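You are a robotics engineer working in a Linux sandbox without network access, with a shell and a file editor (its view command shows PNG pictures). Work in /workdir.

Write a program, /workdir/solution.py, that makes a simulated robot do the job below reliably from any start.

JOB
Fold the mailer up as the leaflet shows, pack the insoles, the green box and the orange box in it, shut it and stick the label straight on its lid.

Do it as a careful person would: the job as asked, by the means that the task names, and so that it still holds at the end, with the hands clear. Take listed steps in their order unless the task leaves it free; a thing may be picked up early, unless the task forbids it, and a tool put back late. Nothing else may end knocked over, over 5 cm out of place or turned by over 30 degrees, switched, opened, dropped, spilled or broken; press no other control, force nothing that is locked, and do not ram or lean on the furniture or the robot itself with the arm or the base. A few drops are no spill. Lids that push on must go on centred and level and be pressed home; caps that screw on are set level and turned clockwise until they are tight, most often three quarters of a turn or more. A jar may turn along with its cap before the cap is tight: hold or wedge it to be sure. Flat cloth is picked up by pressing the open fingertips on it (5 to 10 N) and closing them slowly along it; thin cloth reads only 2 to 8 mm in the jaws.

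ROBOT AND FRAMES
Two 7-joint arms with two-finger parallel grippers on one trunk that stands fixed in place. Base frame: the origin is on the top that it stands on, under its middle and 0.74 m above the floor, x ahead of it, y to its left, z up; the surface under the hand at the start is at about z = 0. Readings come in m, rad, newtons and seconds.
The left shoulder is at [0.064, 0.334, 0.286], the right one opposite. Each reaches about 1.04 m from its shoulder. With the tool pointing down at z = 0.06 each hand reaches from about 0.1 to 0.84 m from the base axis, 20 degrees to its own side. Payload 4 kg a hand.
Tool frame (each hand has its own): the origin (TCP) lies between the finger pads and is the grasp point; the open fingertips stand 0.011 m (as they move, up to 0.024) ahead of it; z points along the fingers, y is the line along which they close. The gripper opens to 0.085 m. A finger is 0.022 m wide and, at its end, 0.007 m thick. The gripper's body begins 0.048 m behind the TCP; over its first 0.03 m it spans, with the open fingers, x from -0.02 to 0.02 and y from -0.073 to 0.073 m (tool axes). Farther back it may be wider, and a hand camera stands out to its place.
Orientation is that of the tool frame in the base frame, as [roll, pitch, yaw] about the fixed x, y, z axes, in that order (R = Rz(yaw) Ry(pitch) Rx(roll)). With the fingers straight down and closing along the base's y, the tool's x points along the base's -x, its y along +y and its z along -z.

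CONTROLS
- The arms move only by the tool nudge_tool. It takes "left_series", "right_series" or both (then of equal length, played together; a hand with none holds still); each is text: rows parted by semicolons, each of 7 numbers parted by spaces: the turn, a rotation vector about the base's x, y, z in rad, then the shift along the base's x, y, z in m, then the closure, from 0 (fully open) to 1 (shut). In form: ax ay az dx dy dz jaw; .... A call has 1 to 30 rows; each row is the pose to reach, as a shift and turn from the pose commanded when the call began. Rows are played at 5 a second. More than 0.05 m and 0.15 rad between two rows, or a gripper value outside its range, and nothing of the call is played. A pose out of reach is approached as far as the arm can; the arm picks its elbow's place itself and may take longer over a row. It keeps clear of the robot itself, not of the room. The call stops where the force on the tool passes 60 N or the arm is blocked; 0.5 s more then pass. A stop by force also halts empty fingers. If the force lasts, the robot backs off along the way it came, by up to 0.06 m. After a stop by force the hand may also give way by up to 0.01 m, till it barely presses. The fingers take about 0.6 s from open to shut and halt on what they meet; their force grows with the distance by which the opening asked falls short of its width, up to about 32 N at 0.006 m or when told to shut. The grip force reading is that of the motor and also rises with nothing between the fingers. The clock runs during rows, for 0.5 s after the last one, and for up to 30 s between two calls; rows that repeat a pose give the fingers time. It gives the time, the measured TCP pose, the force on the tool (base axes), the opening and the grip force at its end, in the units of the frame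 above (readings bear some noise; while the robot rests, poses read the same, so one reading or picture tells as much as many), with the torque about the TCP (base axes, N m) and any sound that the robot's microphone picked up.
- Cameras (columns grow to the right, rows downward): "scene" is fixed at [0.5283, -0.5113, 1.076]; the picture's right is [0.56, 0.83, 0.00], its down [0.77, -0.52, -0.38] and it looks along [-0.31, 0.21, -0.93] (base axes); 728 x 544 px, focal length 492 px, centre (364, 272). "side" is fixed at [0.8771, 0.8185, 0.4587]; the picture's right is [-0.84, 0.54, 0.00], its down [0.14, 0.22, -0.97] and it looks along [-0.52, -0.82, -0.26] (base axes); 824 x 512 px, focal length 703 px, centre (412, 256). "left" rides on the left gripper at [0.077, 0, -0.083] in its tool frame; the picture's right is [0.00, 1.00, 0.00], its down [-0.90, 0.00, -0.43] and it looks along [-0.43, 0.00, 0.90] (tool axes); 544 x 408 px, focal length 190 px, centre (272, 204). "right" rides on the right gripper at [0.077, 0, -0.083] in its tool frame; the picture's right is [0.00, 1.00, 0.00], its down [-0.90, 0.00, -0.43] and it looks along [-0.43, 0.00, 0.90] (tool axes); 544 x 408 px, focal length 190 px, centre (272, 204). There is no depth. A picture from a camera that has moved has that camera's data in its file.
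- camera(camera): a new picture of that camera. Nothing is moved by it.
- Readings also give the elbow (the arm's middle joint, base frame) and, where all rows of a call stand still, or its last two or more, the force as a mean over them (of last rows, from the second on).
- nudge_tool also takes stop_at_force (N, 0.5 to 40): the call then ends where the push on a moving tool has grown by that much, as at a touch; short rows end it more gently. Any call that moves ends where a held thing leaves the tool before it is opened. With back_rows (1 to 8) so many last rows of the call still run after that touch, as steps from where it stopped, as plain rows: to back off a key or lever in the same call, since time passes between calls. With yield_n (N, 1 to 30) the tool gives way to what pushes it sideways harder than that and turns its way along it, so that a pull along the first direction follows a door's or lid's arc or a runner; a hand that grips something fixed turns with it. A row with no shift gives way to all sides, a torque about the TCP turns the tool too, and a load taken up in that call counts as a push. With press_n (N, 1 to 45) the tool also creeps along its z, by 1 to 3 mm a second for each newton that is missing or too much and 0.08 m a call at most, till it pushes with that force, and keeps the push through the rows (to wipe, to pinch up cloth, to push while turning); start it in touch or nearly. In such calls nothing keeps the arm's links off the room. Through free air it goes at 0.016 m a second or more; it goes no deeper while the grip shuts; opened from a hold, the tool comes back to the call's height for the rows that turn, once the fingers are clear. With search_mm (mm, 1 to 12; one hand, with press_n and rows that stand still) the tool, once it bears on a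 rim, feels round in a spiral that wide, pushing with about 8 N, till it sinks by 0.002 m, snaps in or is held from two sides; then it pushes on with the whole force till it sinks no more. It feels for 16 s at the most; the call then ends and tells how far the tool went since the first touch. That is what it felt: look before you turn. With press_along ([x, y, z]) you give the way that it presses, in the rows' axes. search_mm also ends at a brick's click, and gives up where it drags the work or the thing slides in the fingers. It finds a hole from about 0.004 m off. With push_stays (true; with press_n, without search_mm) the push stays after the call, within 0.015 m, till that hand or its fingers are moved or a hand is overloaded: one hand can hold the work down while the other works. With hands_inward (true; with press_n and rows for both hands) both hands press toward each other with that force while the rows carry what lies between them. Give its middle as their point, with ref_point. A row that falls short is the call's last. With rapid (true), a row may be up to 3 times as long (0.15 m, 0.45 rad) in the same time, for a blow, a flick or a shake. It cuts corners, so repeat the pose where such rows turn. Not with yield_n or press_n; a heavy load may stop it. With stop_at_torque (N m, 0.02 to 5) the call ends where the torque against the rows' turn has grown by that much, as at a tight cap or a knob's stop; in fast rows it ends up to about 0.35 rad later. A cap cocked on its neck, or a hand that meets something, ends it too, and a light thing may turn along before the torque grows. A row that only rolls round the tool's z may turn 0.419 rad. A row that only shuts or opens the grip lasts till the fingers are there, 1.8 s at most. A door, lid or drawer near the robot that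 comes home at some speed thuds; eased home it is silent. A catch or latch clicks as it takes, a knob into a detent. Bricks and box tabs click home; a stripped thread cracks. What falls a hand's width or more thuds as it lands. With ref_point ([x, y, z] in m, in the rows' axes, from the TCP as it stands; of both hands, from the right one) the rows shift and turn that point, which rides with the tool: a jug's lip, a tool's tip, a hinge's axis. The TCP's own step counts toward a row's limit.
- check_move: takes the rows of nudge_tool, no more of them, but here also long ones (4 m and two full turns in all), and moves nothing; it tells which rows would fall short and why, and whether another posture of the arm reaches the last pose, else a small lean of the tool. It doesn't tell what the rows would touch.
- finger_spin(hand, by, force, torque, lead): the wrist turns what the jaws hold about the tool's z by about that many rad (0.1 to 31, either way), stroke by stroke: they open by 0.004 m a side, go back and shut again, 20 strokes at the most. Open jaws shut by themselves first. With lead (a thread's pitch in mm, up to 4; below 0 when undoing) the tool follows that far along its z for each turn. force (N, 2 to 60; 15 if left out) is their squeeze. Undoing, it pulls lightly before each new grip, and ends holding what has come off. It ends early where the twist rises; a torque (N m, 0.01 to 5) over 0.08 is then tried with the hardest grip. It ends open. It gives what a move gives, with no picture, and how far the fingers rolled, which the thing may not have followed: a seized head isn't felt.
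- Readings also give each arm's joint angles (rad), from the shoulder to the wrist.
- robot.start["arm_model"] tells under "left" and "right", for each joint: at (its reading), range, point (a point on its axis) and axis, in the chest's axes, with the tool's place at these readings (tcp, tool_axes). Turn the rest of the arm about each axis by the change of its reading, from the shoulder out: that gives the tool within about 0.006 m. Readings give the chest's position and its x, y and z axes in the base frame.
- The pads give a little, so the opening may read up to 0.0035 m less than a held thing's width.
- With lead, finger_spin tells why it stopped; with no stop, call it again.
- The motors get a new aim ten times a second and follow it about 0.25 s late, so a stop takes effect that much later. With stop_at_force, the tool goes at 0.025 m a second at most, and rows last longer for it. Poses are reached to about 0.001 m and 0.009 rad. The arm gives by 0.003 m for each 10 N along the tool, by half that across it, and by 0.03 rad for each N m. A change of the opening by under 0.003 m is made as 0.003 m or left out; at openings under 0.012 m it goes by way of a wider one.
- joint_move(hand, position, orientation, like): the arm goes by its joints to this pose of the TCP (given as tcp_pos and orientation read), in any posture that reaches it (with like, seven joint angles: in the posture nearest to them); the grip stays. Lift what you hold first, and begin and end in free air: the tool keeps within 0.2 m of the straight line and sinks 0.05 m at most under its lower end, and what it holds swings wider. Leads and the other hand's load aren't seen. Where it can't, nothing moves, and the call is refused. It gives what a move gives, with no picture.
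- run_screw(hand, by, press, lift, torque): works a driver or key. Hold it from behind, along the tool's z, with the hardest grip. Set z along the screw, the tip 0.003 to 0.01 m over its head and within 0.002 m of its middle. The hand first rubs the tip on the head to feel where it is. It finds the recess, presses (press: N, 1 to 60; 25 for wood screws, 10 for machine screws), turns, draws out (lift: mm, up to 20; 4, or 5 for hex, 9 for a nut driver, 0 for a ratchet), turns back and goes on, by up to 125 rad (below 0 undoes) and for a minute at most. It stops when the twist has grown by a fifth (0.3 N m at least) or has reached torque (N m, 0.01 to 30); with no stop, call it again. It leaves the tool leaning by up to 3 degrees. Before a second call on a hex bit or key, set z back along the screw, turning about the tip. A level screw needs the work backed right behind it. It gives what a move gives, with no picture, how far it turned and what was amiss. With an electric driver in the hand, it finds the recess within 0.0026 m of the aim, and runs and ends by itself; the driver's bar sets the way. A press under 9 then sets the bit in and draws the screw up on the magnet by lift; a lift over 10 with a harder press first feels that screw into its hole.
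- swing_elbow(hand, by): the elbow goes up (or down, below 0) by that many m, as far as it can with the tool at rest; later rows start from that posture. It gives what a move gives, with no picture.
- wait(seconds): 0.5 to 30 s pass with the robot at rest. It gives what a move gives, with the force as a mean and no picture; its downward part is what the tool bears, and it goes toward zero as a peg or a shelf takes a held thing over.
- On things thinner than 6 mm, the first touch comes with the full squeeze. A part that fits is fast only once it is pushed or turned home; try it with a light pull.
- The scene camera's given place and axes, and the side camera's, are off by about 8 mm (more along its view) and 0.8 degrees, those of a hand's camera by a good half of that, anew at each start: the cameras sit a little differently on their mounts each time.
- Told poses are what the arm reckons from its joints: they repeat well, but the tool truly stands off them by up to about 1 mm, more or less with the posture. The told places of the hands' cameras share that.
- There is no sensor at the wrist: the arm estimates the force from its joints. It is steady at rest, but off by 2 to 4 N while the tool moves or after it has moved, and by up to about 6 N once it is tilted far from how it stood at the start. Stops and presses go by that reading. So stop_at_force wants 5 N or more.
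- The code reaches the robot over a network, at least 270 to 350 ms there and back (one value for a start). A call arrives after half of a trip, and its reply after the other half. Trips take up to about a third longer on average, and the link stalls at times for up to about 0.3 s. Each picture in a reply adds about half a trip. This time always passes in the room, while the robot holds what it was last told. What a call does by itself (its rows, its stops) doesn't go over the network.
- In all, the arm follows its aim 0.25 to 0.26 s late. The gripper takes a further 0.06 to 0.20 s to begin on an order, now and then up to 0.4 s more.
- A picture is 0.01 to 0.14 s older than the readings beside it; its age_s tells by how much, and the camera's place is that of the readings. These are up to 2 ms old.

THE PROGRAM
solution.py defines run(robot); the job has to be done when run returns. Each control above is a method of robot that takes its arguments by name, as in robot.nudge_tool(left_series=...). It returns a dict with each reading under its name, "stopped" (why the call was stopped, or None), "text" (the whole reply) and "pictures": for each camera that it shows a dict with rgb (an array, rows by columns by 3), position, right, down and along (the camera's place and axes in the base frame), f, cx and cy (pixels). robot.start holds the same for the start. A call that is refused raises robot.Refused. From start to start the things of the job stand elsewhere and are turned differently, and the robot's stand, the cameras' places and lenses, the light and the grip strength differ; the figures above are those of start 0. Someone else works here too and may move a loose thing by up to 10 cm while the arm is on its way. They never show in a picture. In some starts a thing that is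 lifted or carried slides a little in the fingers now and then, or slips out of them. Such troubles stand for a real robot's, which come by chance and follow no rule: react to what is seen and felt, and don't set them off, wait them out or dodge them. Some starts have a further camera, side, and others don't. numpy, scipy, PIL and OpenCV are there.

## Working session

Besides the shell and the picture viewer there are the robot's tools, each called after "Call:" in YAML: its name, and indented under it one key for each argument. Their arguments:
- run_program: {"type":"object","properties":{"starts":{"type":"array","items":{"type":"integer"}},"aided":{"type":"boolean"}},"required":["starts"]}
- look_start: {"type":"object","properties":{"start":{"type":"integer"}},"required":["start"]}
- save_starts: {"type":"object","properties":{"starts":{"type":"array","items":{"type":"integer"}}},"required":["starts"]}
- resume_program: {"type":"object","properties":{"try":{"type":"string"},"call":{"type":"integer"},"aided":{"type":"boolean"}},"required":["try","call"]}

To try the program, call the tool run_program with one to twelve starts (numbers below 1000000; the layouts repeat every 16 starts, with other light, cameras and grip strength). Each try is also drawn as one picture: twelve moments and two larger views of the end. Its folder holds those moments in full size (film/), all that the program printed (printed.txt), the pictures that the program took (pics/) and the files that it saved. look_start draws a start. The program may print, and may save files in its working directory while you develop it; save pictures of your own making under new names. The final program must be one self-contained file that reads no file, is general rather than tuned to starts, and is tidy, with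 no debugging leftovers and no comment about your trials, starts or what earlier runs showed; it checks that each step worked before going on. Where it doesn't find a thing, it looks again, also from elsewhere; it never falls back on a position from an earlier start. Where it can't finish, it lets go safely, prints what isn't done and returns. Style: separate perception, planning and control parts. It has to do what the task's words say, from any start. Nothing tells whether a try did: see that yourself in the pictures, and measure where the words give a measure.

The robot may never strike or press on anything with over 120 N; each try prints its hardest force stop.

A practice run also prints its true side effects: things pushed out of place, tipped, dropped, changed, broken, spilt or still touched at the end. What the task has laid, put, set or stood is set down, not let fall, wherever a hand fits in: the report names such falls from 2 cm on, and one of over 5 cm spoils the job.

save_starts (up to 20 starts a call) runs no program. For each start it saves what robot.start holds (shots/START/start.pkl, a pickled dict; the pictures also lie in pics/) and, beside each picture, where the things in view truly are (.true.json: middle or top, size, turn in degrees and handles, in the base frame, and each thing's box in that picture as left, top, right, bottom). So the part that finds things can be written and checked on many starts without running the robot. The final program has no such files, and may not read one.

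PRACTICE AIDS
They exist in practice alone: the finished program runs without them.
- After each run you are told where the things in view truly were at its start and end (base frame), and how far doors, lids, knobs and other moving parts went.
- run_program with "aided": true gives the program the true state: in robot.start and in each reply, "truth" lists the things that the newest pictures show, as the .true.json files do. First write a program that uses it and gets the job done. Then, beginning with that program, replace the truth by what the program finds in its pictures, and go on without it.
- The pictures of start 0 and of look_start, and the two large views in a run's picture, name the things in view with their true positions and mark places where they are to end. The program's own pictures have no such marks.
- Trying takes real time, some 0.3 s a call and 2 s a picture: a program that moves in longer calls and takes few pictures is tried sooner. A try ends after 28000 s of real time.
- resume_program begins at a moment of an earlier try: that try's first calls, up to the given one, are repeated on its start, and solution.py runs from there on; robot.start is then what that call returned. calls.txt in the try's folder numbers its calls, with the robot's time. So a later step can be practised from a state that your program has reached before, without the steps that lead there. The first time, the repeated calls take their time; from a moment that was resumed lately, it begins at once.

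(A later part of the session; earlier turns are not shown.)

```bash
cd /workdir && cat src/p_rig.py src/s_job.py
```

```text
# ======================================================================================================
# Control: the arms
# ======================================================================================================

MAX_ROWS = 30


class Rig:
    """Moves the two hands from pose to pose and keeps the newest readings."""

    def __init__(self, robot):
        self.robot = robot
        self.reading = robot.start
        chest = vec(*robot.start["chest position"])
        self.arms = {hand: Arm(robot.start["arm_model"][hand], chest) for hand in HANDS}
        self.aim = {hand: self.pose(hand) for hand in HANDS}
        self.clicks = 0

    def read(self, hand, name):
        return np.array(self.reading[f"{hand}_{name}"], float)

    def pose(self, hand):
        axes = Rotation.from_euler("xyz", self.read(hand, "orientation")).as_matrix()
        return Pose.from_tcp(self.read(hand, "tcp_pos"), axes, min(float(self.read(hand, "width")), FULL_GAP))

    def settle(self, hand):
        """Takes the measured pose for the commanded one: right after a stop, and for a hand in free air."""
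        now = self.pose(hand)
        self.aim[hand] = Pose.from_tcp(now.tcp, now.axes, self.aim[hand].gap)

    def picture(self, camera):
        return self.robot.camera(camera=camera)["pictures"][camera]

    def wait(self, seconds):
        self.reading = self.robot.wait(seconds=seconds)

    def row(self, hand, pose):
        aim = self.aim[hand]
        closure = np.clip(1 - pose.gap / FULL_GAP, 0, 1)
        return " ".join(f"{v:.5f}" for v in (*turn_between(aim.axes, pose.axes), *(pose.tcp - aim.tcp), closure))

    def play(self, rows, **options):
        """Plays lists of poses, one pose a row, and returns why the robot stopped, or None.
        Card that brushes off the fingers stops both hands as if it had been held; they then go on."""
        while any(rows.values()):
            count = min(MAX_ROWS, max(map(len, rows.values())))
            part = {hand: (poses + poses[-1:] * count)[:count] for hand, poses in rows.items() if poses}
            series = {f"{hand}_series": "; ".join(self.row(hand, pose) for pose in poses)
                      for hand, poses in part.items()}
            self.reading = self.robot.nudge_tool(**series, **options)
            self.aim.update({hand: poses[-1] for hand, poses in part.items()})
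            self.clicks += "click" in self.reading["text"]
            stopped = self.reading["stopped"]
            if stopped:
                meant = dict(self.aim)
                for hand in HANDS:
                    self.settle(hand)
                brushed = re.search(r"row (\d+).*left the tool", stopped)
                if not brushed:
                    return stopped
                rows = {hand: rows_along(self.aim[hand], rows.get(hand, [])[int(brushed[1]) - 1:] or [meant[hand]],
                                         TOP_SPEED) for hand in HANDS}
            elif "short by" in self.reading["text"]:
                for hand in part:
                    self.settle(hand)
                return "a pose is out of reach"
            else:
                rows = {hand: poses[count:] for hand, poses in rows.items()}
        return None

    def move(self, hand, poses, speed=0.1):
        """Moves a hand straight from pose to pose."""
        stopped = self.play({hand: rows_along(self.aim[hand], poses, speed)})
        if stopped:
            raise Trouble(stopped)

    def travel(self, **goals):
        """Moves one hand or both through free air."""
        stopped = self.play({hand: [row for start, end in zip([self.aim[hand], *poses], poses)
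                                    for row in self.arms[hand].free_way(start, end)]
                             for hand, poses in goals.items()})
        for hand in goals:
            self.settle(hand)
        if stopped:
            raise Trouble(stopped)

    def twisted(self, hand):
        plain = self.arms[hand].posture(self.aim[hand], 0)
        return np.abs(self.read(hand, "joint angles") - plain).max() > 0.6

    def repose(self, hand, pose, swivel=0):
        """Goes to a pose by the joints, which also puts the arm into its plain posture."""
        self.reading = self.robot.joint_move(
            hand=hand, position=pose.tcp.tolist(), like=self.arms[hand].posture(pose, swivel).tolist(),
            orientation=Rotation.from_matrix(pose.axes).as_euler("xyz").tolist())
        self.settle(hand)
        if self.reading["stopped"]:
            raise Trouble(self.reading["stopped"])

    def raise_elbow(self, hand):
        self.reading = self.robot.swing_elbow(hand=hand, by=0.3)
        self.settle(hand)


# ======================================================================================================
# Control: the job
# ======================================================================================================

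TRIES = 3
SURVEY = {"left": at(340, -20, 290, leaning(10, 0, X), 85), "right": at(350, -480, 290, leaning(10, 0, X), 85)}


class Job:
    def __init__(self, robot):
        self.rig = Rig(robot)
        self.room = Room(self.rig.arms)
        self.eyes = Eyes(self.rig)
        self.mailer = None
        self.folds = {}
        self.places = {}
        self.found = {}

    # ---- moves in the mailer's frame

    def travel(self, *ways, place=None):
        self.rig.travel(**{way.hand: (place or self.mailer).carry(way.poses) for way in ways})

    def stroke(self, *ways, place=None):
        for way in ways:
            self.rig.move(way.hand, (place or self.mailer).carry(way.poses))

    def repose(self, way, swivel=0, place=None):
        self.rig.repose(way.hand, (place or self.mailer).carry(way.poses)[0], swivel)

    def rise(self, height, *hands):
        goals = {hand: [self.rig.aim[hand].at_height(height)] for hand in hands if self.rig.aim[hand].tip[2] < height}
        self.rig.travel(**goals)

    def step_aside(self, side):
        way = aside(side)
        self.travel(way)
        if self.rig.twisted(way.hand):
            self.repose(way)

    def locate(self, *hands):
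        self.mailer = self.eyes.track_mailer(hands or HANDS, self.mailer, self.folds)

    def hold(self, way, force, slant=-0.5):
        """Presses with a fingertip; the arm's own give makes the force."""
        pose = self.mailer.carry(way.poses)[0]
        touch = pose.shifted((abs(pose.axes[2, 0]) * PAD[0] + 0.001) * Z)
        press, sink = slant * pose.axes[:, 2] * [1, 1, 0] - Z, force / 3300
        self.rig.move(way.hand, [0.2, touch.shifted(0.012 * Z), 0.04, touch, touch.shifted(sink * press)])
        felt = self.rig.read(way.hand, "force")[2]
        if felt < force - 4:
            self.rig.move(way.hand, [touch.shifted(sink * min(force / max(felt, 1), 2) * press)], 0.04)
        if self.rig.read(way.hand, "force")[2] < force / 2:
            raise Trouble("the finger found nothing to press on")

    def unhold(self, way):
        aim = self.rig.aim[way.hand]
        self.rig.move(way.hand, [aim.shifted(0.025 * Z + 0.011 * aim.axes[:, 2] * [1, 1, 0])], 0.06)
        self.rig.settle(way.hand)

    def crease(self, plan, seconds):
        """Bends a panel and keeps it so while the crease sets."""
        self.stroke(plan.bend)
        self.rig.wait(seconds)
        self.stroke(plan.relax)

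    def pinch(self, way, thickness):
        self.stroke(way)
        if abs(self.rig.read(way.hand, "width") - thickness) > 0.6 * thickness:
            raise Trouble("the fingers missed the card")

    def carry(self, hand, stage, lift=0):
        """Slides the mailer, which a hand holds, to its place for a stage."""
        grip, goal = self.mailer.own_pose(self.rig.aim[hand]), self.places[stage]
        if goal.distance(self.mailer) > 0.008:
            raised = grip.shifted(lift * Z)
            self.rig.move(hand, self.mailer.carry([raised]) + goal.carry([raised, grip]))
            self.mailer = goal

    # ---- the steps

    def survey(self):
        for hand, pose in SURVEY.items():
            self.rig.repose(hand, pose)
        self.mailer, self.found, self.room.bench_front = self.eyes.survey()
        self.room.things["feeder"] = feeder_block(self.found["label"])
        for goods in GOODS:
            self.room.things[goods.name] = board_block(goods, self.found[goods.name])
        self.places = choose_places(self.room)

    def lift_edge(self, plan):
        for _ in range(TRIES):
            self.travel(plan.worker_comes, plan.holder_comes)
            self.locate()
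            self.hold(plan.hold, 32)
            self.locate(plan.lift.hand)
            self.stroke(plan.lift)
            pushed = self.rig.read(plan.lift.hand, "force")
            self.stroke(plan.leave)
            if (pushed - self.rig.read(plan.lift.hand, "force")) @ self.mailer.axes @ plan.radial > 3.5:
                return
            self.unhold(plan.hold)
        raise Trouble("the card's edge did not come up")

    def fold_front(self):
        plan = self.room.best_plan(plans_front(), self.mailer)
        self.lift_edge(plan)
        self.crease(plan, 6)
        self.unhold(plan.hold)
        self.folds["front"] = 80

    def bring(self, stage):
        """Slides the mailer by its front wall to its place for a stage, unless it lies there."""
        if self.places[stage].distance(self.mailer) > 0.011:
            plan = self.room.best_plan([plan_drag(1, 0)], self.mailer)
            self.rise(0.1, *HANDS)
            self.travel(aside(-1), place=self.places[stage])
            self.travel(plan.comes)
            self.locate()
            self.pinch(plan.grip, CARD)
            self.carry(plan.grip.hand, stage)
            self.stroke(plan.release)
            self.locate()

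    def fold_back(self):
        self.bring("back")
        lift, plan = plan_tuck_lift(), plan_back()
        self.repose(lift.ready, lift.swivel)
        self.lift_edge(lift)
        self.folds["tuck"] = 22
        self.unhold(lift.hold)
        self.travel(plan.holder_comes, plan.worker_comes)
        self.locate()
        self.hold(plan.hold, 34)
        self.crease(plan, 6)
        self.unhold(plan.hold)
        self.folds["back"] = 80
        self.rise(0.09, "right")
        self.step_aside(1)
        self.locate()

    def fold_side(self, side):
        self.bring(("lift", side))
        lift, clamp, roll = plan_side_lift(side), plan_clamp(side), plan_roll(side)
        worker, holder = HAND_AT[side], HAND_AT[-side]
        self.lift_edge(lift)
        self.folds["inner", side] = 22
        self.unhold(lift.hold)
        self.rise(0.1, *HANDS)
        for either in (1, -1):
            if self.rig.read(HAND_AT[either], "joint angles")[5] < 0:
                self.step_aside(either)
        self.travel(clamp.comes, roll.looks)
        for hand in HANDS:
            self.rig.raise_elbow(hand)
        self.locate()
        self.pinch(clamp.grip, CARD)
        self.folds["front"] = 90
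        self.carry(holder, ("roll", side), 0.004)
        self.travel(roll.looks)
        self.locate(worker)
        for end in (1, -1):
            ear = plan_ear(side, end)
            self.travel(ear.comes)
            self.crease(ear, 7 if end > 0 else 3)
            self.folds["back ear" if end > 0 else "front ear", side] = 90
        if side > 0:
            self.travel(roll.goes_behind)
            self.stroke(roll.right_back)
        self.travel(roll.looks)
        self.locate(worker)
        self.travel(roll.comes)
        clicks = self.rig.clicks
        self.stroke(roll.raise_wall, roll.curl, roll.pinch)
        if self.rig.read(worker, "width") > 0.0115:
            self.stroke(roll.rock_out)
        self.stroke(roll.rock_in, roll.release)
        if self.rig.clicks == clicks:
            raise Trouble("the tab did not click home")
        self.folds.update({(name, side): 90 for name in ("outer", "top", "inner")})
        self.travel(roll.looks)
        self.locate(worker)
        if side < 0:
            lid = plan_open_lid()
            self.travel(lid.comes)
            self.crease(lid, 1)
            self.folds["lid"] = -23
        self.step_aside(side)
        self.carry(holder, ("lift", -1) if side > 0 else "pack", 0.004)
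        self.stroke(clamp.release)
        self.step_aside(-side)
        self.locate()

    def pack(self, goods):
        rig, hand = self.rig, "right"
        arm = rig.arms[hand]
        take, _ = plan_transfer(arm, goods, self.found[goods.name], self.mailer)
        beside = Pose(self.mailer.to_base(mm(-200, -30, 120)), rig.aim[hand].axes, FULL_GAP)
        rig.travel(**{hand: [beside, take.at_height(0.09).opened(FULL_GAP)]})
        self.found[goods.name] = self.eyes.track_goods(hand, goods, self.found[goods.name])
        take, put = plan_transfer(arm, goods, self.found[goods.name], self.mailer)
        put, ajar = self.mailer.own_pose(put), take.opened(goods.width + 0.014)
        rig.travel(**{hand: [ajar.shifted(0.025 * Z)]})
        self.eyes.track_goods(hand, goods, self.found[goods.name])
        rig.move(hand, [ajar, take.opened(goods.width + 0.003), take.squeezing()], 0.06)
        width = float(rig.read(hand, "width"))
        if width < 0.015:
            raise Trouble("the fingers missed it")
        take, put = take.opened(width).squeezing(), put.opened(width).squeezing()
        rig.move(hand, [take.at_height(0.1)], 0.12)
        self.travel(Way(hand, [put.at_height(0.1).shifted(mm(-200, -15, 0)), put.at_height(0.1)]))
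        self.locate(hand)
        self.stroke(Way(hand, [put.at_height(0.09), put.at_height(0.065)]))
        low = self.mailer.carry([put.shifted((0.029 if goods is GOODS[0] else 0.035) * Z)])
        rig.play({hand: rows_along(rig.aim[hand], low, 0.025)}, stop_at_force=6)
        rig.settle(hand)
        loose = Pose.from_tcp(rig.aim[hand].tcp, low[0].axes, goods.free)
        clear = loose.shifted(0.02 * Z).opened(goods.free + 0.008)
        rig.move(hand, [loose, loose, loose, 0.04, clear, 0.2, clear.at_height(0.11)])
        self.locate(hand)

    def fold_flaps(self):
        for side in (-1, 1):
            wall, wing = plan_wall_grip(-side), plan_wing(side)
            self.step_aside(side)
            self.travel(wall.comes)
            self.locate(wall.grip.hand)
            self.pinch(wall.grip, 0.010)
            self.carry(wall.grip.hand, ("wing", side))
            if side < 0:
                tuck = plan_tuck()
                self.travel(tuck.comes)
                self.rig.raise_elbow("right")
                self.locate()
                self.pinch(tuck.grip, CARD)
                self.crease(tuck, 4)
                self.stroke(tuck.release)
                self.folds.update(lid=-8, tuck=80)
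            self.travel(wing.comes)
            self.locate()
            self.crease(wing, 3)
            self.folds["wing", side] = 92
            self.step_aside(side)
            self.locate()
            self.carry(wall.grip.hand, ("wing", 1) if side < 0 else "shut")
            self.stroke(wall.release)

    def shut(self):
        plan = plan_shut()
        self.travel(plan.holder_comes, plan.worker_comes)
        self.repose(plan.ready, 0.3)
        self.locate()
        self.hold(plan.hold, 25, slant=0.5)
        self.locate()
        self.stroke(plan.catch, plan.guide, plan.press_home, plan.leave)
        self.folds.update(lid=90, tuck=90)
        self.rig.move("right", [self.rig.aim["right"].shifted(0.03 * Z)])
        self.travel(Way("right", [at(-150, 0, 130, leaning(-20, -10, -X), 85)]))
        self.locate()

    def stick_label(self):
        self.room.things["mailer"] = mailer_block(self.mailer)
        label = self.found["label"]
        peel = self.room.best_plan([plan_peel(1)], label, but=["feeder"])
        self.rig.travel(left=[self.rig.aim["left"].at_height(0.2).shifted(0.1 * Y)])
        self.repose(peel.ready, place=label)
        label = self.eyes.track_label("left", label)
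        self.travel(peel.comes, place=label)
        label = self.eyes.track_label("left", label)
        self.stroke(peel.grip, peel.peel, place=label)
        self.eyes.track_label("left", label)
        plan = plan_stick(peel.side)
        self.travel(plan.other_looks)
        self.locate("right")
        self.travel(plan.comes)
        for hand in HANDS:
            self.eyes.track_label(hand, label)
        self.stroke(plan.lay)
        for hand in HANDS:
            self.eyes.track_label(hand, label)
        self.stroke(plan.pin, plan.release, plan.dab)
        self.travel(plan.inspect)
        self.locate()

    def steps(self):
        return [("look at the bench", self.survey),
                ("fold the front wall up", self.fold_front),
                ("fold the back wall up", self.fold_back),
                *[(f"fold the {HAND_AT[side]} side in", lambda side=side: self.fold_side(side)) for side in (1, -1)],
                *[(f"pack the {goods.name}", lambda goods=goods: self.pack(goods)) for goods in GOODS],
                ("fold the lid's flaps in", self.fold_flaps),
                ("shut the lid", self.shut),
                ("stick the label on", self.stick_label)]
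```

```bash
cd /workdir && cat src/k_kin.py src/m_plans.py
```

```text
# ======================================================================================================
# Planning: the arms and the room
# ======================================================================================================

ROW_TIME = 0.2
ROW_TURN = 0.145
TOP_SPEED = 0.245
WRIST_RANGE = (0.25, 0.71)  # from the shoulder

# A hand and the poses that it goes through; a number among them sets the speed from there on.
Way = namedtuple("Way", "hand poses")


def rows_along(start, poses, speed):
    """One pose a row, from a start through the given poses."""
    rows = []
    for goal in poses:
        if not isinstance(goal, Pose):
            speed = goal
            continue
        length = max(norm(goal.tcp - start.tcp), norm(goal.tip - start.tip))
        count = max(length / (speed * ROW_TIME), norm(turn_between(start.axes, goal.axes)) / ROW_TURN)
        count = max(1, int(np.ceil(count - 1e-6)))
        rows += [start.toward(goal, (k + 1) / count) for k in range(count)]
        start = goal
    return rows


class Arm:
    """The kinematics of one arm, from the model that the robot gives."""

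    def __init__(self, model, chest):
        frame, shift, points, axes = np.eye(3), chest, [], []
        for point, axis, angle in zip(np.array(model["point"]), unit(np.array(model["axis"])), model["at"]):
            points.append(frame @ point + shift)
            axes.append(frame @ axis)
            frame = frame @ turn(axis, -angle)
            shift = points[-1] - frame @ point
        # With all joints at zero, as reckoned above, the arm points straight up.
        heights = [point[2] for point in (*points[1::2], frame @ model["tcp"] + shift)]
        self.shoulder = vec(*points[0][:2], heights[0])
        self.upper, self.lower, self.hand = np.diff(heights)
        self.signs = np.sign(np.sum(axes, axis=1))
        self.tool = frame @ np.transpose(model["tool_axes"])

    def reach(self, pose):
        """From the shoulder to the wrist."""
        return pose.tcp - self.hand * pose.axes[:, 2] - self.shoulder

    def posture(self, pose, swivel):
        """The joint angles for a pose, with the elbow swung from its highest place forward by an angle."""
        reach = self.reach(pose)
        line, length = unit(reach), norm(reach)
        along = (self.upper ** 2 - self.lower ** 2 + length ** 2) / (2 * length)
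        across = max((turn(line, angle) @ unit(Z - line * line[2]) for angle in (swivel, -swivel)), key=X.dot)
        elbow = along * line + np.sqrt(max(self.upper ** 2 - along ** 2, 0)) * across
        frame, angles = np.eye(3), []
        for link in (elbow, reach - elbow, pose.axes[:, 2]):
            x, y, z = frame.T @ link
            angles += [np.arctan2(y, x), np.arctan2(np.hypot(x, y), z)]
            frame = frame @ turn(Z, angles[-2]) @ turn(Y, angles[-1])
        rest = frame.T @ pose.axes @ self.tool.T
        return vec(*angles, np.arctan2(rest[1, 0], rest[0, 0])) * self.signs

    def roll(self, pose):
        """How far the camera is turned from facing away from the shoulder; the wrist cannot pass half a turn."""
        reach = self.reach(pose)
        upright = Rotation.align_vectors([-Z], [pose.axes[:, 2]])[0].apply(pose.axes[:, 0])
        return wrap(np.arctan2(upright[1], upright[0]) - np.arctan2(reach[1], reach[0]))

    def free_way(self, start, end):
        """Rows through free air that roll the wrist the possible way round and keep it off the shoulder."""
        middle = start.toward(end, 0.5)
        if abs(wrap(self.roll(middle) - (self.roll(start) + self.roll(end)) / 2)) > np.pi / 2:
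            middle = Pose(middle.tip, middle.axes @ turn(Z, np.pi), middle.gap)
        rows = rows_along(start, [middle, end], 0.85 * TOP_SPEED)
        for k, pose in enumerate(rows[:-1]):
            reach = self.reach(pose)
            outward = reach * [1, 1, 0]
            needed = np.sqrt(max((WRIST_RANGE[0] + 0.01) ** 2 - reach[2] ** 2, 0.18 ** 2))
            rows[k] = pose.shifted(unit(outward) * max(0, needed - norm(outward)))
        return rows_along(start, rows, TOP_SPEED)


class Block(namedtuple("Block", "place half height rounding")):
    """Something that stands on the bench: an upright box, grown all round by its rounding."""

    def distance(self, points):
        outside = np.abs(self.place.to_own(points)) - [*self.half, self.height]
        return norm(np.maximum(outside, 0)) + np.minimum(outside.max(axis=-1), 0) - self.rounding


def feeder_block(label):
    return Block(label.moved(0, 0.0375, 0), mm(60, 70.5), FEEDER_HEIGHT, 0)


def mailer_block(mailer):
    return Block(mailer, mm(95, 53), RIM, 0)


def board_block(goods, place):
    """The part of the board around one of the goods."""
    return Block(place, (0.09, goods.width / 2 + 0.03), BOARD, 0)


class Room:
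    """Rates plans by the arms' reach and by how clear the hands and the card keep of what stands about."""

    MARGIN = 0.012
    ARM_TO_TRUNK = 0.07

    def __init__(self, arms):
        self.arms = arms
        trunk = Place(0, 0, 0)
        self.robot = [Block(Place(*arm.shoulder[:2], 0), (0, 0), arm.shoulder[2], 0.046) for arm in arms.values()]
        self.robot += [Block(trunk, (0, 0), 1, 0.02), Block(trunk, (0.03, 0), 0.07, 0.04)]
        self.things = {}
        self.bench_front = np.inf

    def sweep(self, plan):
        """What a plan takes up, in its own frame: balls, each hand's wrist places, and the points pressed on."""
        poses = {hand: [pose for way in vars(plan).values() if isinstance(way, Way) and way.hand == hand
                        for pose in way.poses if isinstance(pose, Pose)] for hand in HANDS}
        balls = [hand_balls(pose) for hand in HANDS for pose in poses[hand]]
        for folds in getattr(plan, "shapes", []):
            for corners in panel_corners(folds).values():
                rim = np.linspace(corners, np.roll(corners, 1, axis=0), 4, endpoint=False).reshape(-1, 3)
                balls.append(np.column_stack([rim, np.full(len(rim), -self.MARGIN / 2)]))
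        balls = np.vstack(balls)
        balls = balls[np.unique(np.round(balls / 0.006), axis=0, return_index=True)[1]]
        wrists = {arm: np.reshape([arm.reach(pose) + arm.shoulder for pose in poses[hand]], (-1, 3))
                  for hand, arm in self.arms.items()}
        bearing = np.array([mm(0, -15, 0), *getattr(plan, "bearing", [])])
        return balls, wrists, bearing, hasattr(plan, "swivel")

    def lack(self, sweep, place, but=()):
        """By how much, in all, a plan at a place falls short of reach, of clearance and of bench to bear on."""
        balls, wrists, bearing, swivelled = sweep
        centres = place.to_base(balls[:, :3])
        blocks = self.robot + [block for name, block in self.things.items() if name not in but]
        spare = [block.distance(centres) - balls[:, 3] for block in blocks]
        for arm, points in wrists.items():
            reach = place.to_base(points) - arm.shoulder
            spare += [norm(reach) - WRIST_RANGE[0] + self.MARGIN / 2, WRIST_RANGE[1] - norm(reach)]
            if not swivelled:
                share = np.clip(-(reach[:, :2] @ arm.shoulder[:2]) / norm(reach[:, :2]) ** 2, 0, 1)
                spare.append(norm(arm.shoulder[:2] + share[:, None] * reach[:, :2]) - self.ARM_TO_TRUNK)
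        spare.append(self.bench_front + self.MARGIN - place.to_base(bearing)[:, 0])
        return norm([self.MARGIN - values.min(initial=self.MARGIN) for values in spare])

    def best_plan(self, plans, place, but=()):
        """The first of some plans that fits at a place, else the one that fits best."""
        return min(plans, key=lambda plan: self.lack(self.sweep(plan), place, but))

    def best_place(self, plans, handy):
        """Where the mailer should lie for some plans: as near to a handy place as there is room."""
        sweeps = [self.sweep(plan) for plan in plans]

        def cost(place):
            return 1000 * sum(self.lack(sweep, place) ** 2 for sweep in sweeps) + place.distance(handy)

        best = handy
        for step, count in ((0.03, 3), (0.012, 2), (0.004, 2)):
            steps = step * np.arange(-count, count + 1)
            best = min((best.moved(x, y, 4 * yaw) for x, y, yaw in itertools.product(steps, repeat=3)), key=cost)
        return best


# ======================================================================================================
# Planning: the strokes, in the mailer's own frame
# ======================================================================================================
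# A plan holds named ways, the shapes that the card goes through, and the points that bear on the bench.
# A crease keeps about 0.6 of its farthest bend, so each one is bent well past where it is to stay.

AROUND_TRUNK = 0.8  # how far an elbow swings forward to let its hand work behind the mailer
WALLS_UP = {"front": 85, "back": 85, "tuck": 22}
TRAY = {**WALLS_UP, **{(name, side): 90 for name in ("front ear", "back ear", "outer", "top", "inner")
                       for side in (1, -1)}}


def leading_corner(axes, direction):
    """From the middle of the shut fingertips to their edge that leads in a direction."""
    pull = direction @ axes[:, :2]
    return axes[:, :2] @ (np.where(abs(pull) > 0.02, np.sign(pull), 0) * PAD)


def pushing(hinge, out, radius, angle, axes):
    """Shut fingertips behind a panel that rises from the bench, touching it at a radius from its crease."""
    ahead, along = swung(out, Z, angle + 90), np.cross(out, Z)
    corner = leading_corner(axes, ahead)
    return Pose(hinge + radius * swung(out, Z, angle) - ahead * CARD / 2 - corner + along * (along @ corner), axes)


def sweeping(hinge, out, inward, radius, angle, axes):
    """Shut fingers beside a flap that swings from out toward inward, at a radius from its crease."""
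    ahead = swung(out, inward, angle + 90)
    standoff = CARD / 2 + leading_corner(axes, ahead) @ ahead
    return Pose(hinge + radius * swung(out, inward, angle) - ahead * standoff, axes)


def plan_lift(side, hinge, out, length, axes, press):
    """Raises a flat panel by its edge: a fingertip pushes the edge toward the crease and carries it up by
    friction, while the other hand presses the blank on the bench."""
    worker, holder = HAND_AT[side], HAND_AT[-side]
    foot = hinge + out * (leading_corner(axes, out) @ out) + Z * (leading_corner(axes, Z) @ Z - 0.001)

    def edge(beyond, angle=0):
        return Pose(foot + (length + beyond) * swung(out, Z, angle), axes)

    above = edge(0.008).shifted(0.03 * Z)
    arc = [edge(-0.0075, angle) for angle in range(0, 61, 5)]
    return SimpleNamespace(
        worker_comes=Way(worker, [above.at_height(0.12), above]),
        holder_comes=Way(holder, [press.at_height(0.12), press.at_height(0.03)]),
        hold=Way(holder, [press]),
        lift=Way(worker, [above, edge(0.006).shifted(0.008 * Z), 0.03, edge(0.004), arc[0], 0.45 * length, *arc]),
        leave=Way(worker, [0.12, edge(0.023, 60)]),
        radial=swung(out, Z, 60), bearing=[press.tip])


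def plans_front():
    """The ways to fold the front wall, the better ones first."""
    return [plan_front(side, x, lean, holder_lean)
            for lean, holder_lean, x, side in itertools.product((0, 10), (0, 8, 16), (22, 45), (-1, 1))]


def plan_front(side, x, lean, holder_lean):
    """Folds the front wall up."""
    plan = plan_lift(side, mm(-side * x, -49, 0), -Y, 0.060, leaning(0, -lean),
                     at(-side * (x - 2), 28, 3, leaning(-side * (35 + 0.6 * holder_lean), -holder_lean)))
    worker, x = HAND_AT[side], side * (47 - x)
    low, high = leaning(0, -20), leaning(side * 5, -35)

    def wall(angle, radius):
        return pushing(mm(x, -49, 1.5), -Y, radius / 1000, angle, high)

    plan.bend = Way(worker, [0.2, at(x, -135, 45, low), at(x, -130, 8, low), 0.08, at(x, -110, 10, low),
                             at(x, -95, 22, low), wall(60, 45), wall(90, 45), wall(115, 50), wall(128, 54),
                             wall(135, 54), 0.05, wall(135, 54).shifted(mm(0, 2, -19))])
    plan.relax = Way(worker, [wall(120, 50), wall(90, 50), wall(70, 50), 0.2, at(x + side * 35, -130, 100, high)])
    return plan


def aside(side):
    """Where a hand waits, clear of the mailer and with it in view."""
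    return Way(HAND_AT[side], [at(side * 210, -80, 150, leaning(side * 20, -15), 85)])


def plan_drag(side, lean):
    """Pinches the standing front wall from above, to slide the mailer about."""
    grip = at(side * 40, -55, 38, leaning(side * lean, -7, -side * X), 40)
    return SimpleNamespace(
        comes=Way(HAND_AT[side], [grip.at_height(0.11)]),
        grip=Way(HAND_AT[side], [grip.at_height(0.09), 0.15, grip, grip.opened(0.02), *[grip.opened(0)] * 2]),
        release=Way(HAND_AT[side], [grip, grip, grip, 0.2, grip.at_height(0.11)]))


def plan_tuck_lift():
    """Raises the tuck flap a little, so that a finger gets under the lid."""
    plan = plan_lift(1, mm(0, 205, 0), Y, 0.054, leaning(0, 0), at(0, 140, 3, leaning(0, -35)))
    plan.ready = Way("left", [at(30, 120, 120, leaning(0, 0))])
    plan.shapes, plan.swivel = [{"front": 85}], AROUND_TRUNK
    return plan


def plan_back():
    """Folds the back wall up, by a finger that starts under the tuck flap and ends on the wall itself."""
    axes, press = leaning(0, 0), at(-182, -10, 3, leaning(-22, -15))

    def flap(angle):
        radius = np.interp(angle, [1.5, 5.5, 16, 30, 45, 60, 140], [204, 202.5, 200, 197.5, 195, 194, 197])
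        return Pose(mm(-30, 60, 0) + radius / 1000 * swung(Y, Z, angle), axes)

    def wall(angle, radius):
        return pushing(mm(-30, 49, 1.5), Y, radius / 1000, angle, axes)

    return SimpleNamespace(
        worker_comes=Way("left", [at(-30, 262, 60, axes)]),
        holder_comes=Way("right", [at(-60, 0, 40, leaning(-10, -20)), press.at_height(0.03)]),
        hold=Way("right", [press]),
        bend=Way("left", [at(-30, 272, 45, axes), at(-30, 272, 6, axes), 0.05, flap(1.5), flap(5.5), 0.1,
                          *map(flap, (16, 30, 45, 60, 75, 90, 105, 120, 132, 143)),
                          0.15, wall(132, 160), wall(132, 54), wall(135, 54),
                          0.05, wall(135, 54).shifted(mm(0, -2, -26))]),
        relax=Way("left", [wall(132, 54), 0.2, wall(130, 160), *map(flap, (125, 110, 95, 85)), at(0, 100, 240, axes),
                           at(100, -100, 250, axes)]),
        shapes=[{"front": 85, "back": angle} for angle in (0, 30, 60)], bearing=[press.tip], swivel=AROUND_TRUNK)


def plan_side_lift(side):
    """Raises the end of a side's inner wall a little, so that a finger gets under that side."""
    press = at(side * 118, -5, 3, leaning(-side * 35, -12))
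    plan = plan_lift(side, mm(side * 161, 0, 0), side * X, 0.061, leaning(0, -10 if side < 0 else 0), press)
    plan.holder_comes = Way(HAND_AT[-side], [press.at_height(0.09).shifted(mm(-side * 100, -30, 0)),
                                             press.at_height(0.03)])
    plan.shapes = [open_side(side)]
    return plan


def open_side(side):
    """The card's shape before a side is folded; side 1 comes first."""
    return {name: angle for name, angle in TRAY.items() if name in WALLS_UP or (side < 0 and name[1] > 0)}


def plan_clamp(side):
    """Holds the mailer, and its front wall upright, by a deep pinch, while the other hand works at a side."""
    hand, grip = HAND_AT[-side], at(-side * 45, -49, 4, leaning(-side * 25, 0, -X))
    wide, loose = grip.shifted(-0.008 * Y).opened(0.056), grip.at_height(0.008).opened(0.03)
    return SimpleNamespace(
        comes=Way(hand, [wide.at_height(0.1)]),
        grip=Way(hand, [wide.at_height(0.09), wide.at_height(0.045), 0.05, *[grip.at_height(0.03).opened(0.013)] * 3,
                        0.04, grip.opened(0.013), grip, grip]),
        release=Way(hand, [loose, loose, loose, 0.2, loose.at_height(0.1)]),
        bearing=[grip.tip + 0.004 * Y])


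def plan_ear(side, end):
    """Swings the ear of the back wall (end 1) or of the front wall (end -1) inward."""
    hand = HAND_AT[side]
    lean, low, farthest = (-24, 14, 166) if end > 0 else (0, 20, 168)
    way = [at(side * 130, end * y, 30, leaning(side * 47, lean)) for y in (90, 26)]
    for angle in (50, 75, 100, 120, farthest - 12, farthest):
        hinge = mm(side * 90, end * 49, np.interp(angle, [25, 90], [30, low]))
        axes = leaning(side * np.interp(angle, [25, 75], [45, 31]), lean)
        way.append(sweeping(hinge, side * X, -end * Y, 0.031, angle, axes))
    return SimpleNamespace(
        comes=Way(hand, [at(side * 162, y, 80 if end > 0 else 55, leaning(side * 32, lean)) for y in (0, end * 90)]),
        bend=Way(hand, way),
        relax=Way(hand, [0.15, *way[-2:-5:-1], at(side * 125, end * 15, 28, way[3].axes),
                         at(side * 155, 0, 55, way[2].axes)]))


def plan_roll(side):
    """Raises a side's outer wall and rolls its inner wall over the ears, till the tab clicks into the floor."""
    hand, behind = HAND_AT[side], leaning(side * 20, -18)

    def inner_finger(x, z, lean, gap=0):
        axes = leaning(side * lean, -10)
        outward = axes[:, 1] * np.sign(side * axes[0, 1])
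        return Pose(mm(side * x, -3, z) + outward * gap / 2000, axes, gap / 1000)

    def under(*stations):
        return [inner_finger(*vec(96, -1) + radius * swung(X, Y, angle)[:2], 35) for angle, radius in stations]

    def straddle(gap, *stations):
        return [inner_finger(*station, gap) for station in stations]

    return SimpleNamespace(
        looks=Way(hand, [at(side * 150, -10, 95, leaning(side * 25, -10), 85)]),
        goes_behind=Way(hand, [at(side * 165, 10, 122, behind), at(side * 160, 100, 122, behind),
                               at(side * 120, 100, 122, behind)]),
        right_back=Way(hand, [at(side * 120, 85, 122, behind), 0.04, *[at(side * 120, 56, 122, behind)] * 2,
                              at(side * 120, 70, 122, behind), 0.15, at(side * 165, 75, 122, behind),
                              at(side * 170, 10, 115, behind)]),
        comes=Way(hand, straddle(0, (243, 60, 35), (238, 8, 35))),
        raise_wall=Way(hand, [0.09, *under((3, 116), (11, 111), (26, 109), (45, 108), (62, 108), (78, 108)),
                              0.15, *under((60, 108), (40, 106), (30, 98), *[(32, 79)] * 3),
                              0.08, *under((50, 78), (70, 78), (85, 78), (96, 78))]),
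        curl=Way(hand, [0.03, inner_finger(100, 80, 35), *straddle(
            22, *[(100, 80, 35)] * 5, (88, 75.5, 35), (81.5, 74, 33), (75.7, 68.8, 25), (73, 60.7, 12),
            (73, 51, 3), (73, 45, -2), (74, 40, -10)), inner_finger(71, 32, -12, 28)]),
        pinch=Way(hand, [0.03, *straddle(0, *[(86, 31, -12)] * 3, (86.5, 31.5, -9), (87, 32, -6), (88, 32.5, -3),
                                         (88.5, 33, 0))]),
        rock_out=Way(hand, [0.03, *straddle(0, (89, 33.5, 3), (89, 34, 6), (88.5, 34.5, 9), (88, 35, 12))]),
        rock_in=Way(hand, [0.03, *straddle(0, (89.5, 33, 0), (90.5, 32, -4), (91.5, 31, -8), (92.5, 30, -12),
                                           (93, 29.5, -14), (93.5, 29, -16))]),
        release=Way(hand, [*[inner_finger(93.5, 29, -16).opened(0.04)] * 3,
                           at(side * 89.5, -3, 122, leaning(0, -10), 40)]),
        shapes=[open_side(side)], bearing=[mm(side * 90, -10, 0)])


def up_lid(angle):
    """The direction from the lid's crease along a lid that is bent forward by an angle from upright."""
    return swung(Z, -Y, angle)


def on_lid(x, radius, angle, inside=0):
    """A point of the lid, or so many mm off its inner face."""
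    return mm(x, 49, 62.5) + (radius * up_lid(angle) + inside * up_lid(angle + 90)) / 1000


def plan_open_lid():
    """Bends the lid back, out of the way of the hand that packs."""
    axes = leaning(-20, -40)
    way = [Pose(on_lid(-65, 80, angle, 9), axes) for angle in (0, -20, -40, -62)]
    return SimpleNamespace(
        comes=Way("right", [Pose(on_lid(-65, 80, 0, 30), axes)]),
        bend=Way("right", way),
        relax=Way("right", [*way[-2::-1], Pose(on_lid(-90, 100, 0, 40), axes)]))


def plan_packing():
    """The room that packing takes over the mailer."""
    return SimpleNamespace(
        lower=Way("right", [at(x, 0, z, leaning(0, 0, X), 60) for x in (-20, 20) for z in (35, 100)]),
        shapes=[{**TRAY, "lid": -25}])


def plan_transfer(arm, goods, source, mailer):
    """The poses, in the base frame, in which one of the goods is taken and then stands on the mailer's floor.
    The hand leans along the thing as little as its reach allows."""
    options = []
    for camera, lean, flip in itertools.product((X, -X), range(-40, 41, 5), (0, np.pi)):
        axes = leaning(lean, 0, camera)
        grip = Pose(vec(goods.grip, 0, 0.005 + 0.4 * abs(axes[2, 0]) * PAD[0]), axes, goods.width)
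        take, put = source.carry([grip.shifted(BOARD * Z)])[0], mailer.moved(0, 0, flip).carry([grip])[0]
        nearest = min(norm(arm.reach(pose)) for pose in (take, take.shifted(0.05 * Z), put.shifted(0.03 * Z)))
        rolls = vec(arm.roll(take), arm.roll(put))
        strain = max(0, WRIST_RANGE[0] + 0.005 - nearest) * 1000 + max(0, abs(rolls).max() - 2.7) * 100
        options.append((strain + abs(lean) / 10 + 0.3 * (abs(rolls[0]) + np.ptp(rolls)), take, put))
    return min(options, key=lambda option: option[0])[1:]


def plan_wall_grip(side):
    """Holds the tray by a side wall."""
    hand, grip = HAND_AT[side], at(side * 89.5, -14, 40, leaning(0, -35), 36)
    return SimpleNamespace(
        comes=Way(hand, [grip.shifted(mm(0, -30, 60))]),
        grip=Way(hand, [grip.shifted(0.035 * Z), grip, grip.opened(0.02), *[grip.opened(0)] * 2]),
        release=Way(hand, [grip, grip, grip, grip.shifted(mm(0, -10, 45))]))


def plan_tuck(lid=-22, tuck=21):
    """Creases the tuck flap: pinches its end and rolls the wrist."""
    def flap(lid, tuck, gap=0, x=-55):
        along = up_lid(lid + tuck)
        return Pose(on_lid(x, 95, lid) + 0.041 * along, pointing(X, -along), gap / 1000)

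    return SimpleNamespace(
        comes=Way("right", [flap(lid, tuck, 85, -160)]),
        grip=Way("right", [0.15, flap(lid, tuck, 70, -145), flap(lid, tuck, 70), *[flap(lid, tuck)] * 2]),
        bend=Way("right", [flap(-20, 30), flap(-12, 50), flap(-5, 70), *[flap(0, a) for a in (90, 110, 125, 138)]]),
        relax=Way("right", [flap(0, 120), flap(0, 100), flap(0, 82)]),
        release=Way("right", [*[flap(0, 82, 30)] * 3, 0.2, flap(0, 82, 30, -165)]),
        shapes=[{**TRAY, "lid": -25}])


def plan_wing(side, lid=-8):
    """Swings one of the lid's wings inward."""
    hand, axes = HAND_AT[side], pointing(vec(-side, 0.45, -0.25), -Y)

    def beside(x, inside):
        return Pose(on_lid(side * x, 52, lid, inside), axes)

    def wing(angle, give=0):
        return sweeping(on_lid(side * 82, 52, lid + give), side * X, up_lid(lid + give + 90), 0.040, angle, axes)

    return SimpleNamespace(
        comes=Way(hand, [beside(175, 30)]),
        bend=Way(hand, [0.2, beside(160, -35), 0.1, beside(120, -35), wing(0), wing(30, 5), wing(60, 5), wing(90),
                        wing(120), wing(145, -4), wing(160, -6), wing(172, -4)]),
        relax=Way(hand, [0.15, wing(150), wing(120), wing(90), beside(160, 60)]),
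        shapes=[TRAY])


def plan_shut():
    """Shuts the lid with one finger on it, while the other bends the tuck flap in behind the front wall."""
    press = at(-99, -10, 61, leaning(-21, -12, -X))

    def straddle(lid, tuck, on_flap, radius=None, loose=0):
        back = on_lid(25, radius or 95 - on_flap, lid, -1.5)
        front = on_lid(25, 95, lid) + (on_flap * up_lid(lid + tuck) - 1.5 * up_lid(lid + tuck + 90)) / 1000
        across = unit(back - front)
        front = front - across * loose / 1000
        return Pose((back + front) / 2, pointing(np.cross(across, X), -X), norm(back - front))

    def top(lid):
        return Pose(on_lid(25, 72, lid, -1.5) - 0.025 * Y, leaning(0, 0, -X), 0.05)

    first = straddle(35, 75, 42, 65)
    return SimpleNamespace(
        holder_comes=Way("right", [press.shifted(mm(-40, -30, 50)), press.shifted(0.025 * Z)]),
        hold=Way("right", [press]),
        worker_comes=Way("left", [at(150, -50, 200, leaning(30, -25), 85)]),
        ready=Way("left", [at(60, 40, 215, first.axes, 85)]),
        catch=Way("left", [0.2, *[at(25, 50, z, first.axes, 85) for z in (200, 175)], 0.1,
                           at(25, 30, 140, first.axes, 85), at(25, 10, 132, first.axes, 85),
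                           straddle(35, 75, 42, 65, loose=20)]),
        guide=Way("left", [0.04, first, straddle(38, 90, 40, 65), straddle(42, 103, 36, 65), straddle(45, 112, 32, 65),
                           *[straddle(lid, 113, 30) for lid in (52, 58, 63)], straddle(70, 110, 28),
                           *[straddle(70, 110, 28, loose=25)] * 3]),
        press_home=Way("left", [0.04, *map(top, (76, 84, 90, 92))]),
        leave=Way("left", [top(90).shifted(0.07 * Z).opened(FULL_GAP)]),
        shapes=[TRAY], bearing=[mm(-90, -10, 0)])


def label_grip(side):
    """How the fingers hold the free label, in its frame."""
    fingers = swung(Y, -side * X, 25)
    return at(side * 39, -23, 0, pointing(fingers, -side * X))


def plan_peel(side):
    """Takes the label by a free corner and peels it off lengthwise; in the label's frame."""
    level = label_grip(side)
    grip = level.turned(turn(level.axes[:, 0], side * rad(22)), level.tip).at_height(FEEDER_HEIGHT + 0.0035)

    def peeled(angle, up_to):
        return grip.turned(turn(Y, -side * rad(angle)), vec(side * up_to / 1000, 0, FEEDER_HEIGHT))

    ajar = grip.opened(0.03)
    way = [peeled(*station) for station in ((15, 20), (30, 17), (40, 10), (45, 0), (45, -17), (45, -35), (45, -60))]
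    return SimpleNamespace(
        side=side,
        ready=Way("left", [at(side * 30, -20, 160, leaning(0, -30, -side * X), 85)]),
        comes=Way("left", [ajar.backed(0.05).shifted(0.03 * Z)]),
        grip=Way("left", [ajar.backed(0.025), 0.05, ajar, grip.opened(0.015), grip, grip]),
        peel=Way("left", [0.025, *way, 0.1, way[-1].shifted(0.03 * Z)]))


def plan_stick(side):
    """Lays the label on the lid, far edge first; the other hand pins it down and then dabs it all over."""
    axes = leaning(-15, -8)

    grip = label_grip(side)
    sloping = turn(Y, side * rad(6)) @ turn(X, -rad(28)) @ grip.axes

    def held(slope, lift=0):
        far_edge = vec(grip.tip[0], LABEL[1] / 2, 0)
        return Pose(far_edge + mm(0, 0, 63 + lift) - norm(far_edge - grip.tip) * swung(Y, -Z, slope), sloping)

    def dab(x, y):
        return [0.1, at(x, y, 78, axes), 0.03, *[at(x, y, 63.5, axes)] * 2]

    laid = held(11.5)
    loose = laid.shifted(0.005 * sloping[:, 1] * np.sign(sloping[2, 1])).opened(0.01)
    return SimpleNamespace(
        comes=Way("left", [held(28, 60).shifted(mm(60, -30, 0)), held(28, 25)]),
        other_looks=Way("right", [at(-70, 35, 130, axes, 85)]),
        lay=Way("left", [held(28, 15), 0.02, held(28), held(18), laid]),
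        pin=Way("right", [at(-30, 22, 110, axes), *dab(-15, 20)]),
        release=Way("left", [*[loose] * 5, 0.02, loose.shifted(mm(side * 10, -25, 0)), 0.1, loose.shifted(mm(60, -70, 40))]),
        dab=Way("right", [at(-15, 20, 78, axes)] + [pose for y in (22, 0, -22) for x in (-30, 5, 40)
                                                    for pose in (*dab(x, y), 0.1, at(x, y, 78, axes))]),
        inspect=Way("right", [at(-15, 45, 135, axes, 85)]))


def choose_places(room):
    """Where the mailer is to lie for each stage. The handy places are where the arms' joints are most at ease."""
    def folding(side):
        return [plan_clamp(side), plan_ear(side, 1), plan_ear(side, -1), plan_roll(side)]

    stages = {
        "back": ((0.28, -0.16, 90), [plan_tuck_lift(), plan_back()]),
        ("lift", 1): ((0.28, -0.16, 90), [plan_side_lift(1), plan_clamp(1)]),
        ("roll", 1): ((0.28, -0.16, 90), folding(1)),
        ("lift", -1): ((0.255, -0.12, 103), [plan_clamp(1), plan_side_lift(-1), plan_clamp(-1)]),
        ("roll", -1): ((0.255, -0.12, 103), [*folding(-1), plan_open_lid()]),
        "pack": ((0.255, -0.16, 92), [plan_clamp(-1), plan_packing(), plan_wall_grip(1)]),
        ("wing", -1): ((0.255, -0.15, 112), [plan_wall_grip(1), plan_tuck(), plan_wing(-1)]),
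        ("wing", 1): ((0.255, -0.18, 88), [plan_wall_grip(1), plan_wall_grip(-1), plan_wing(1)]),
        "shut": ((0.25, -0.15, 108), [plan_wall_grip(-1), plan_shut(), plan_stick(1)]),
    }
    return {name: room.best_place(plans, Place(x, y, rad(yaw))) for name, ((x, y, yaw), plans) in stages.items()}
```

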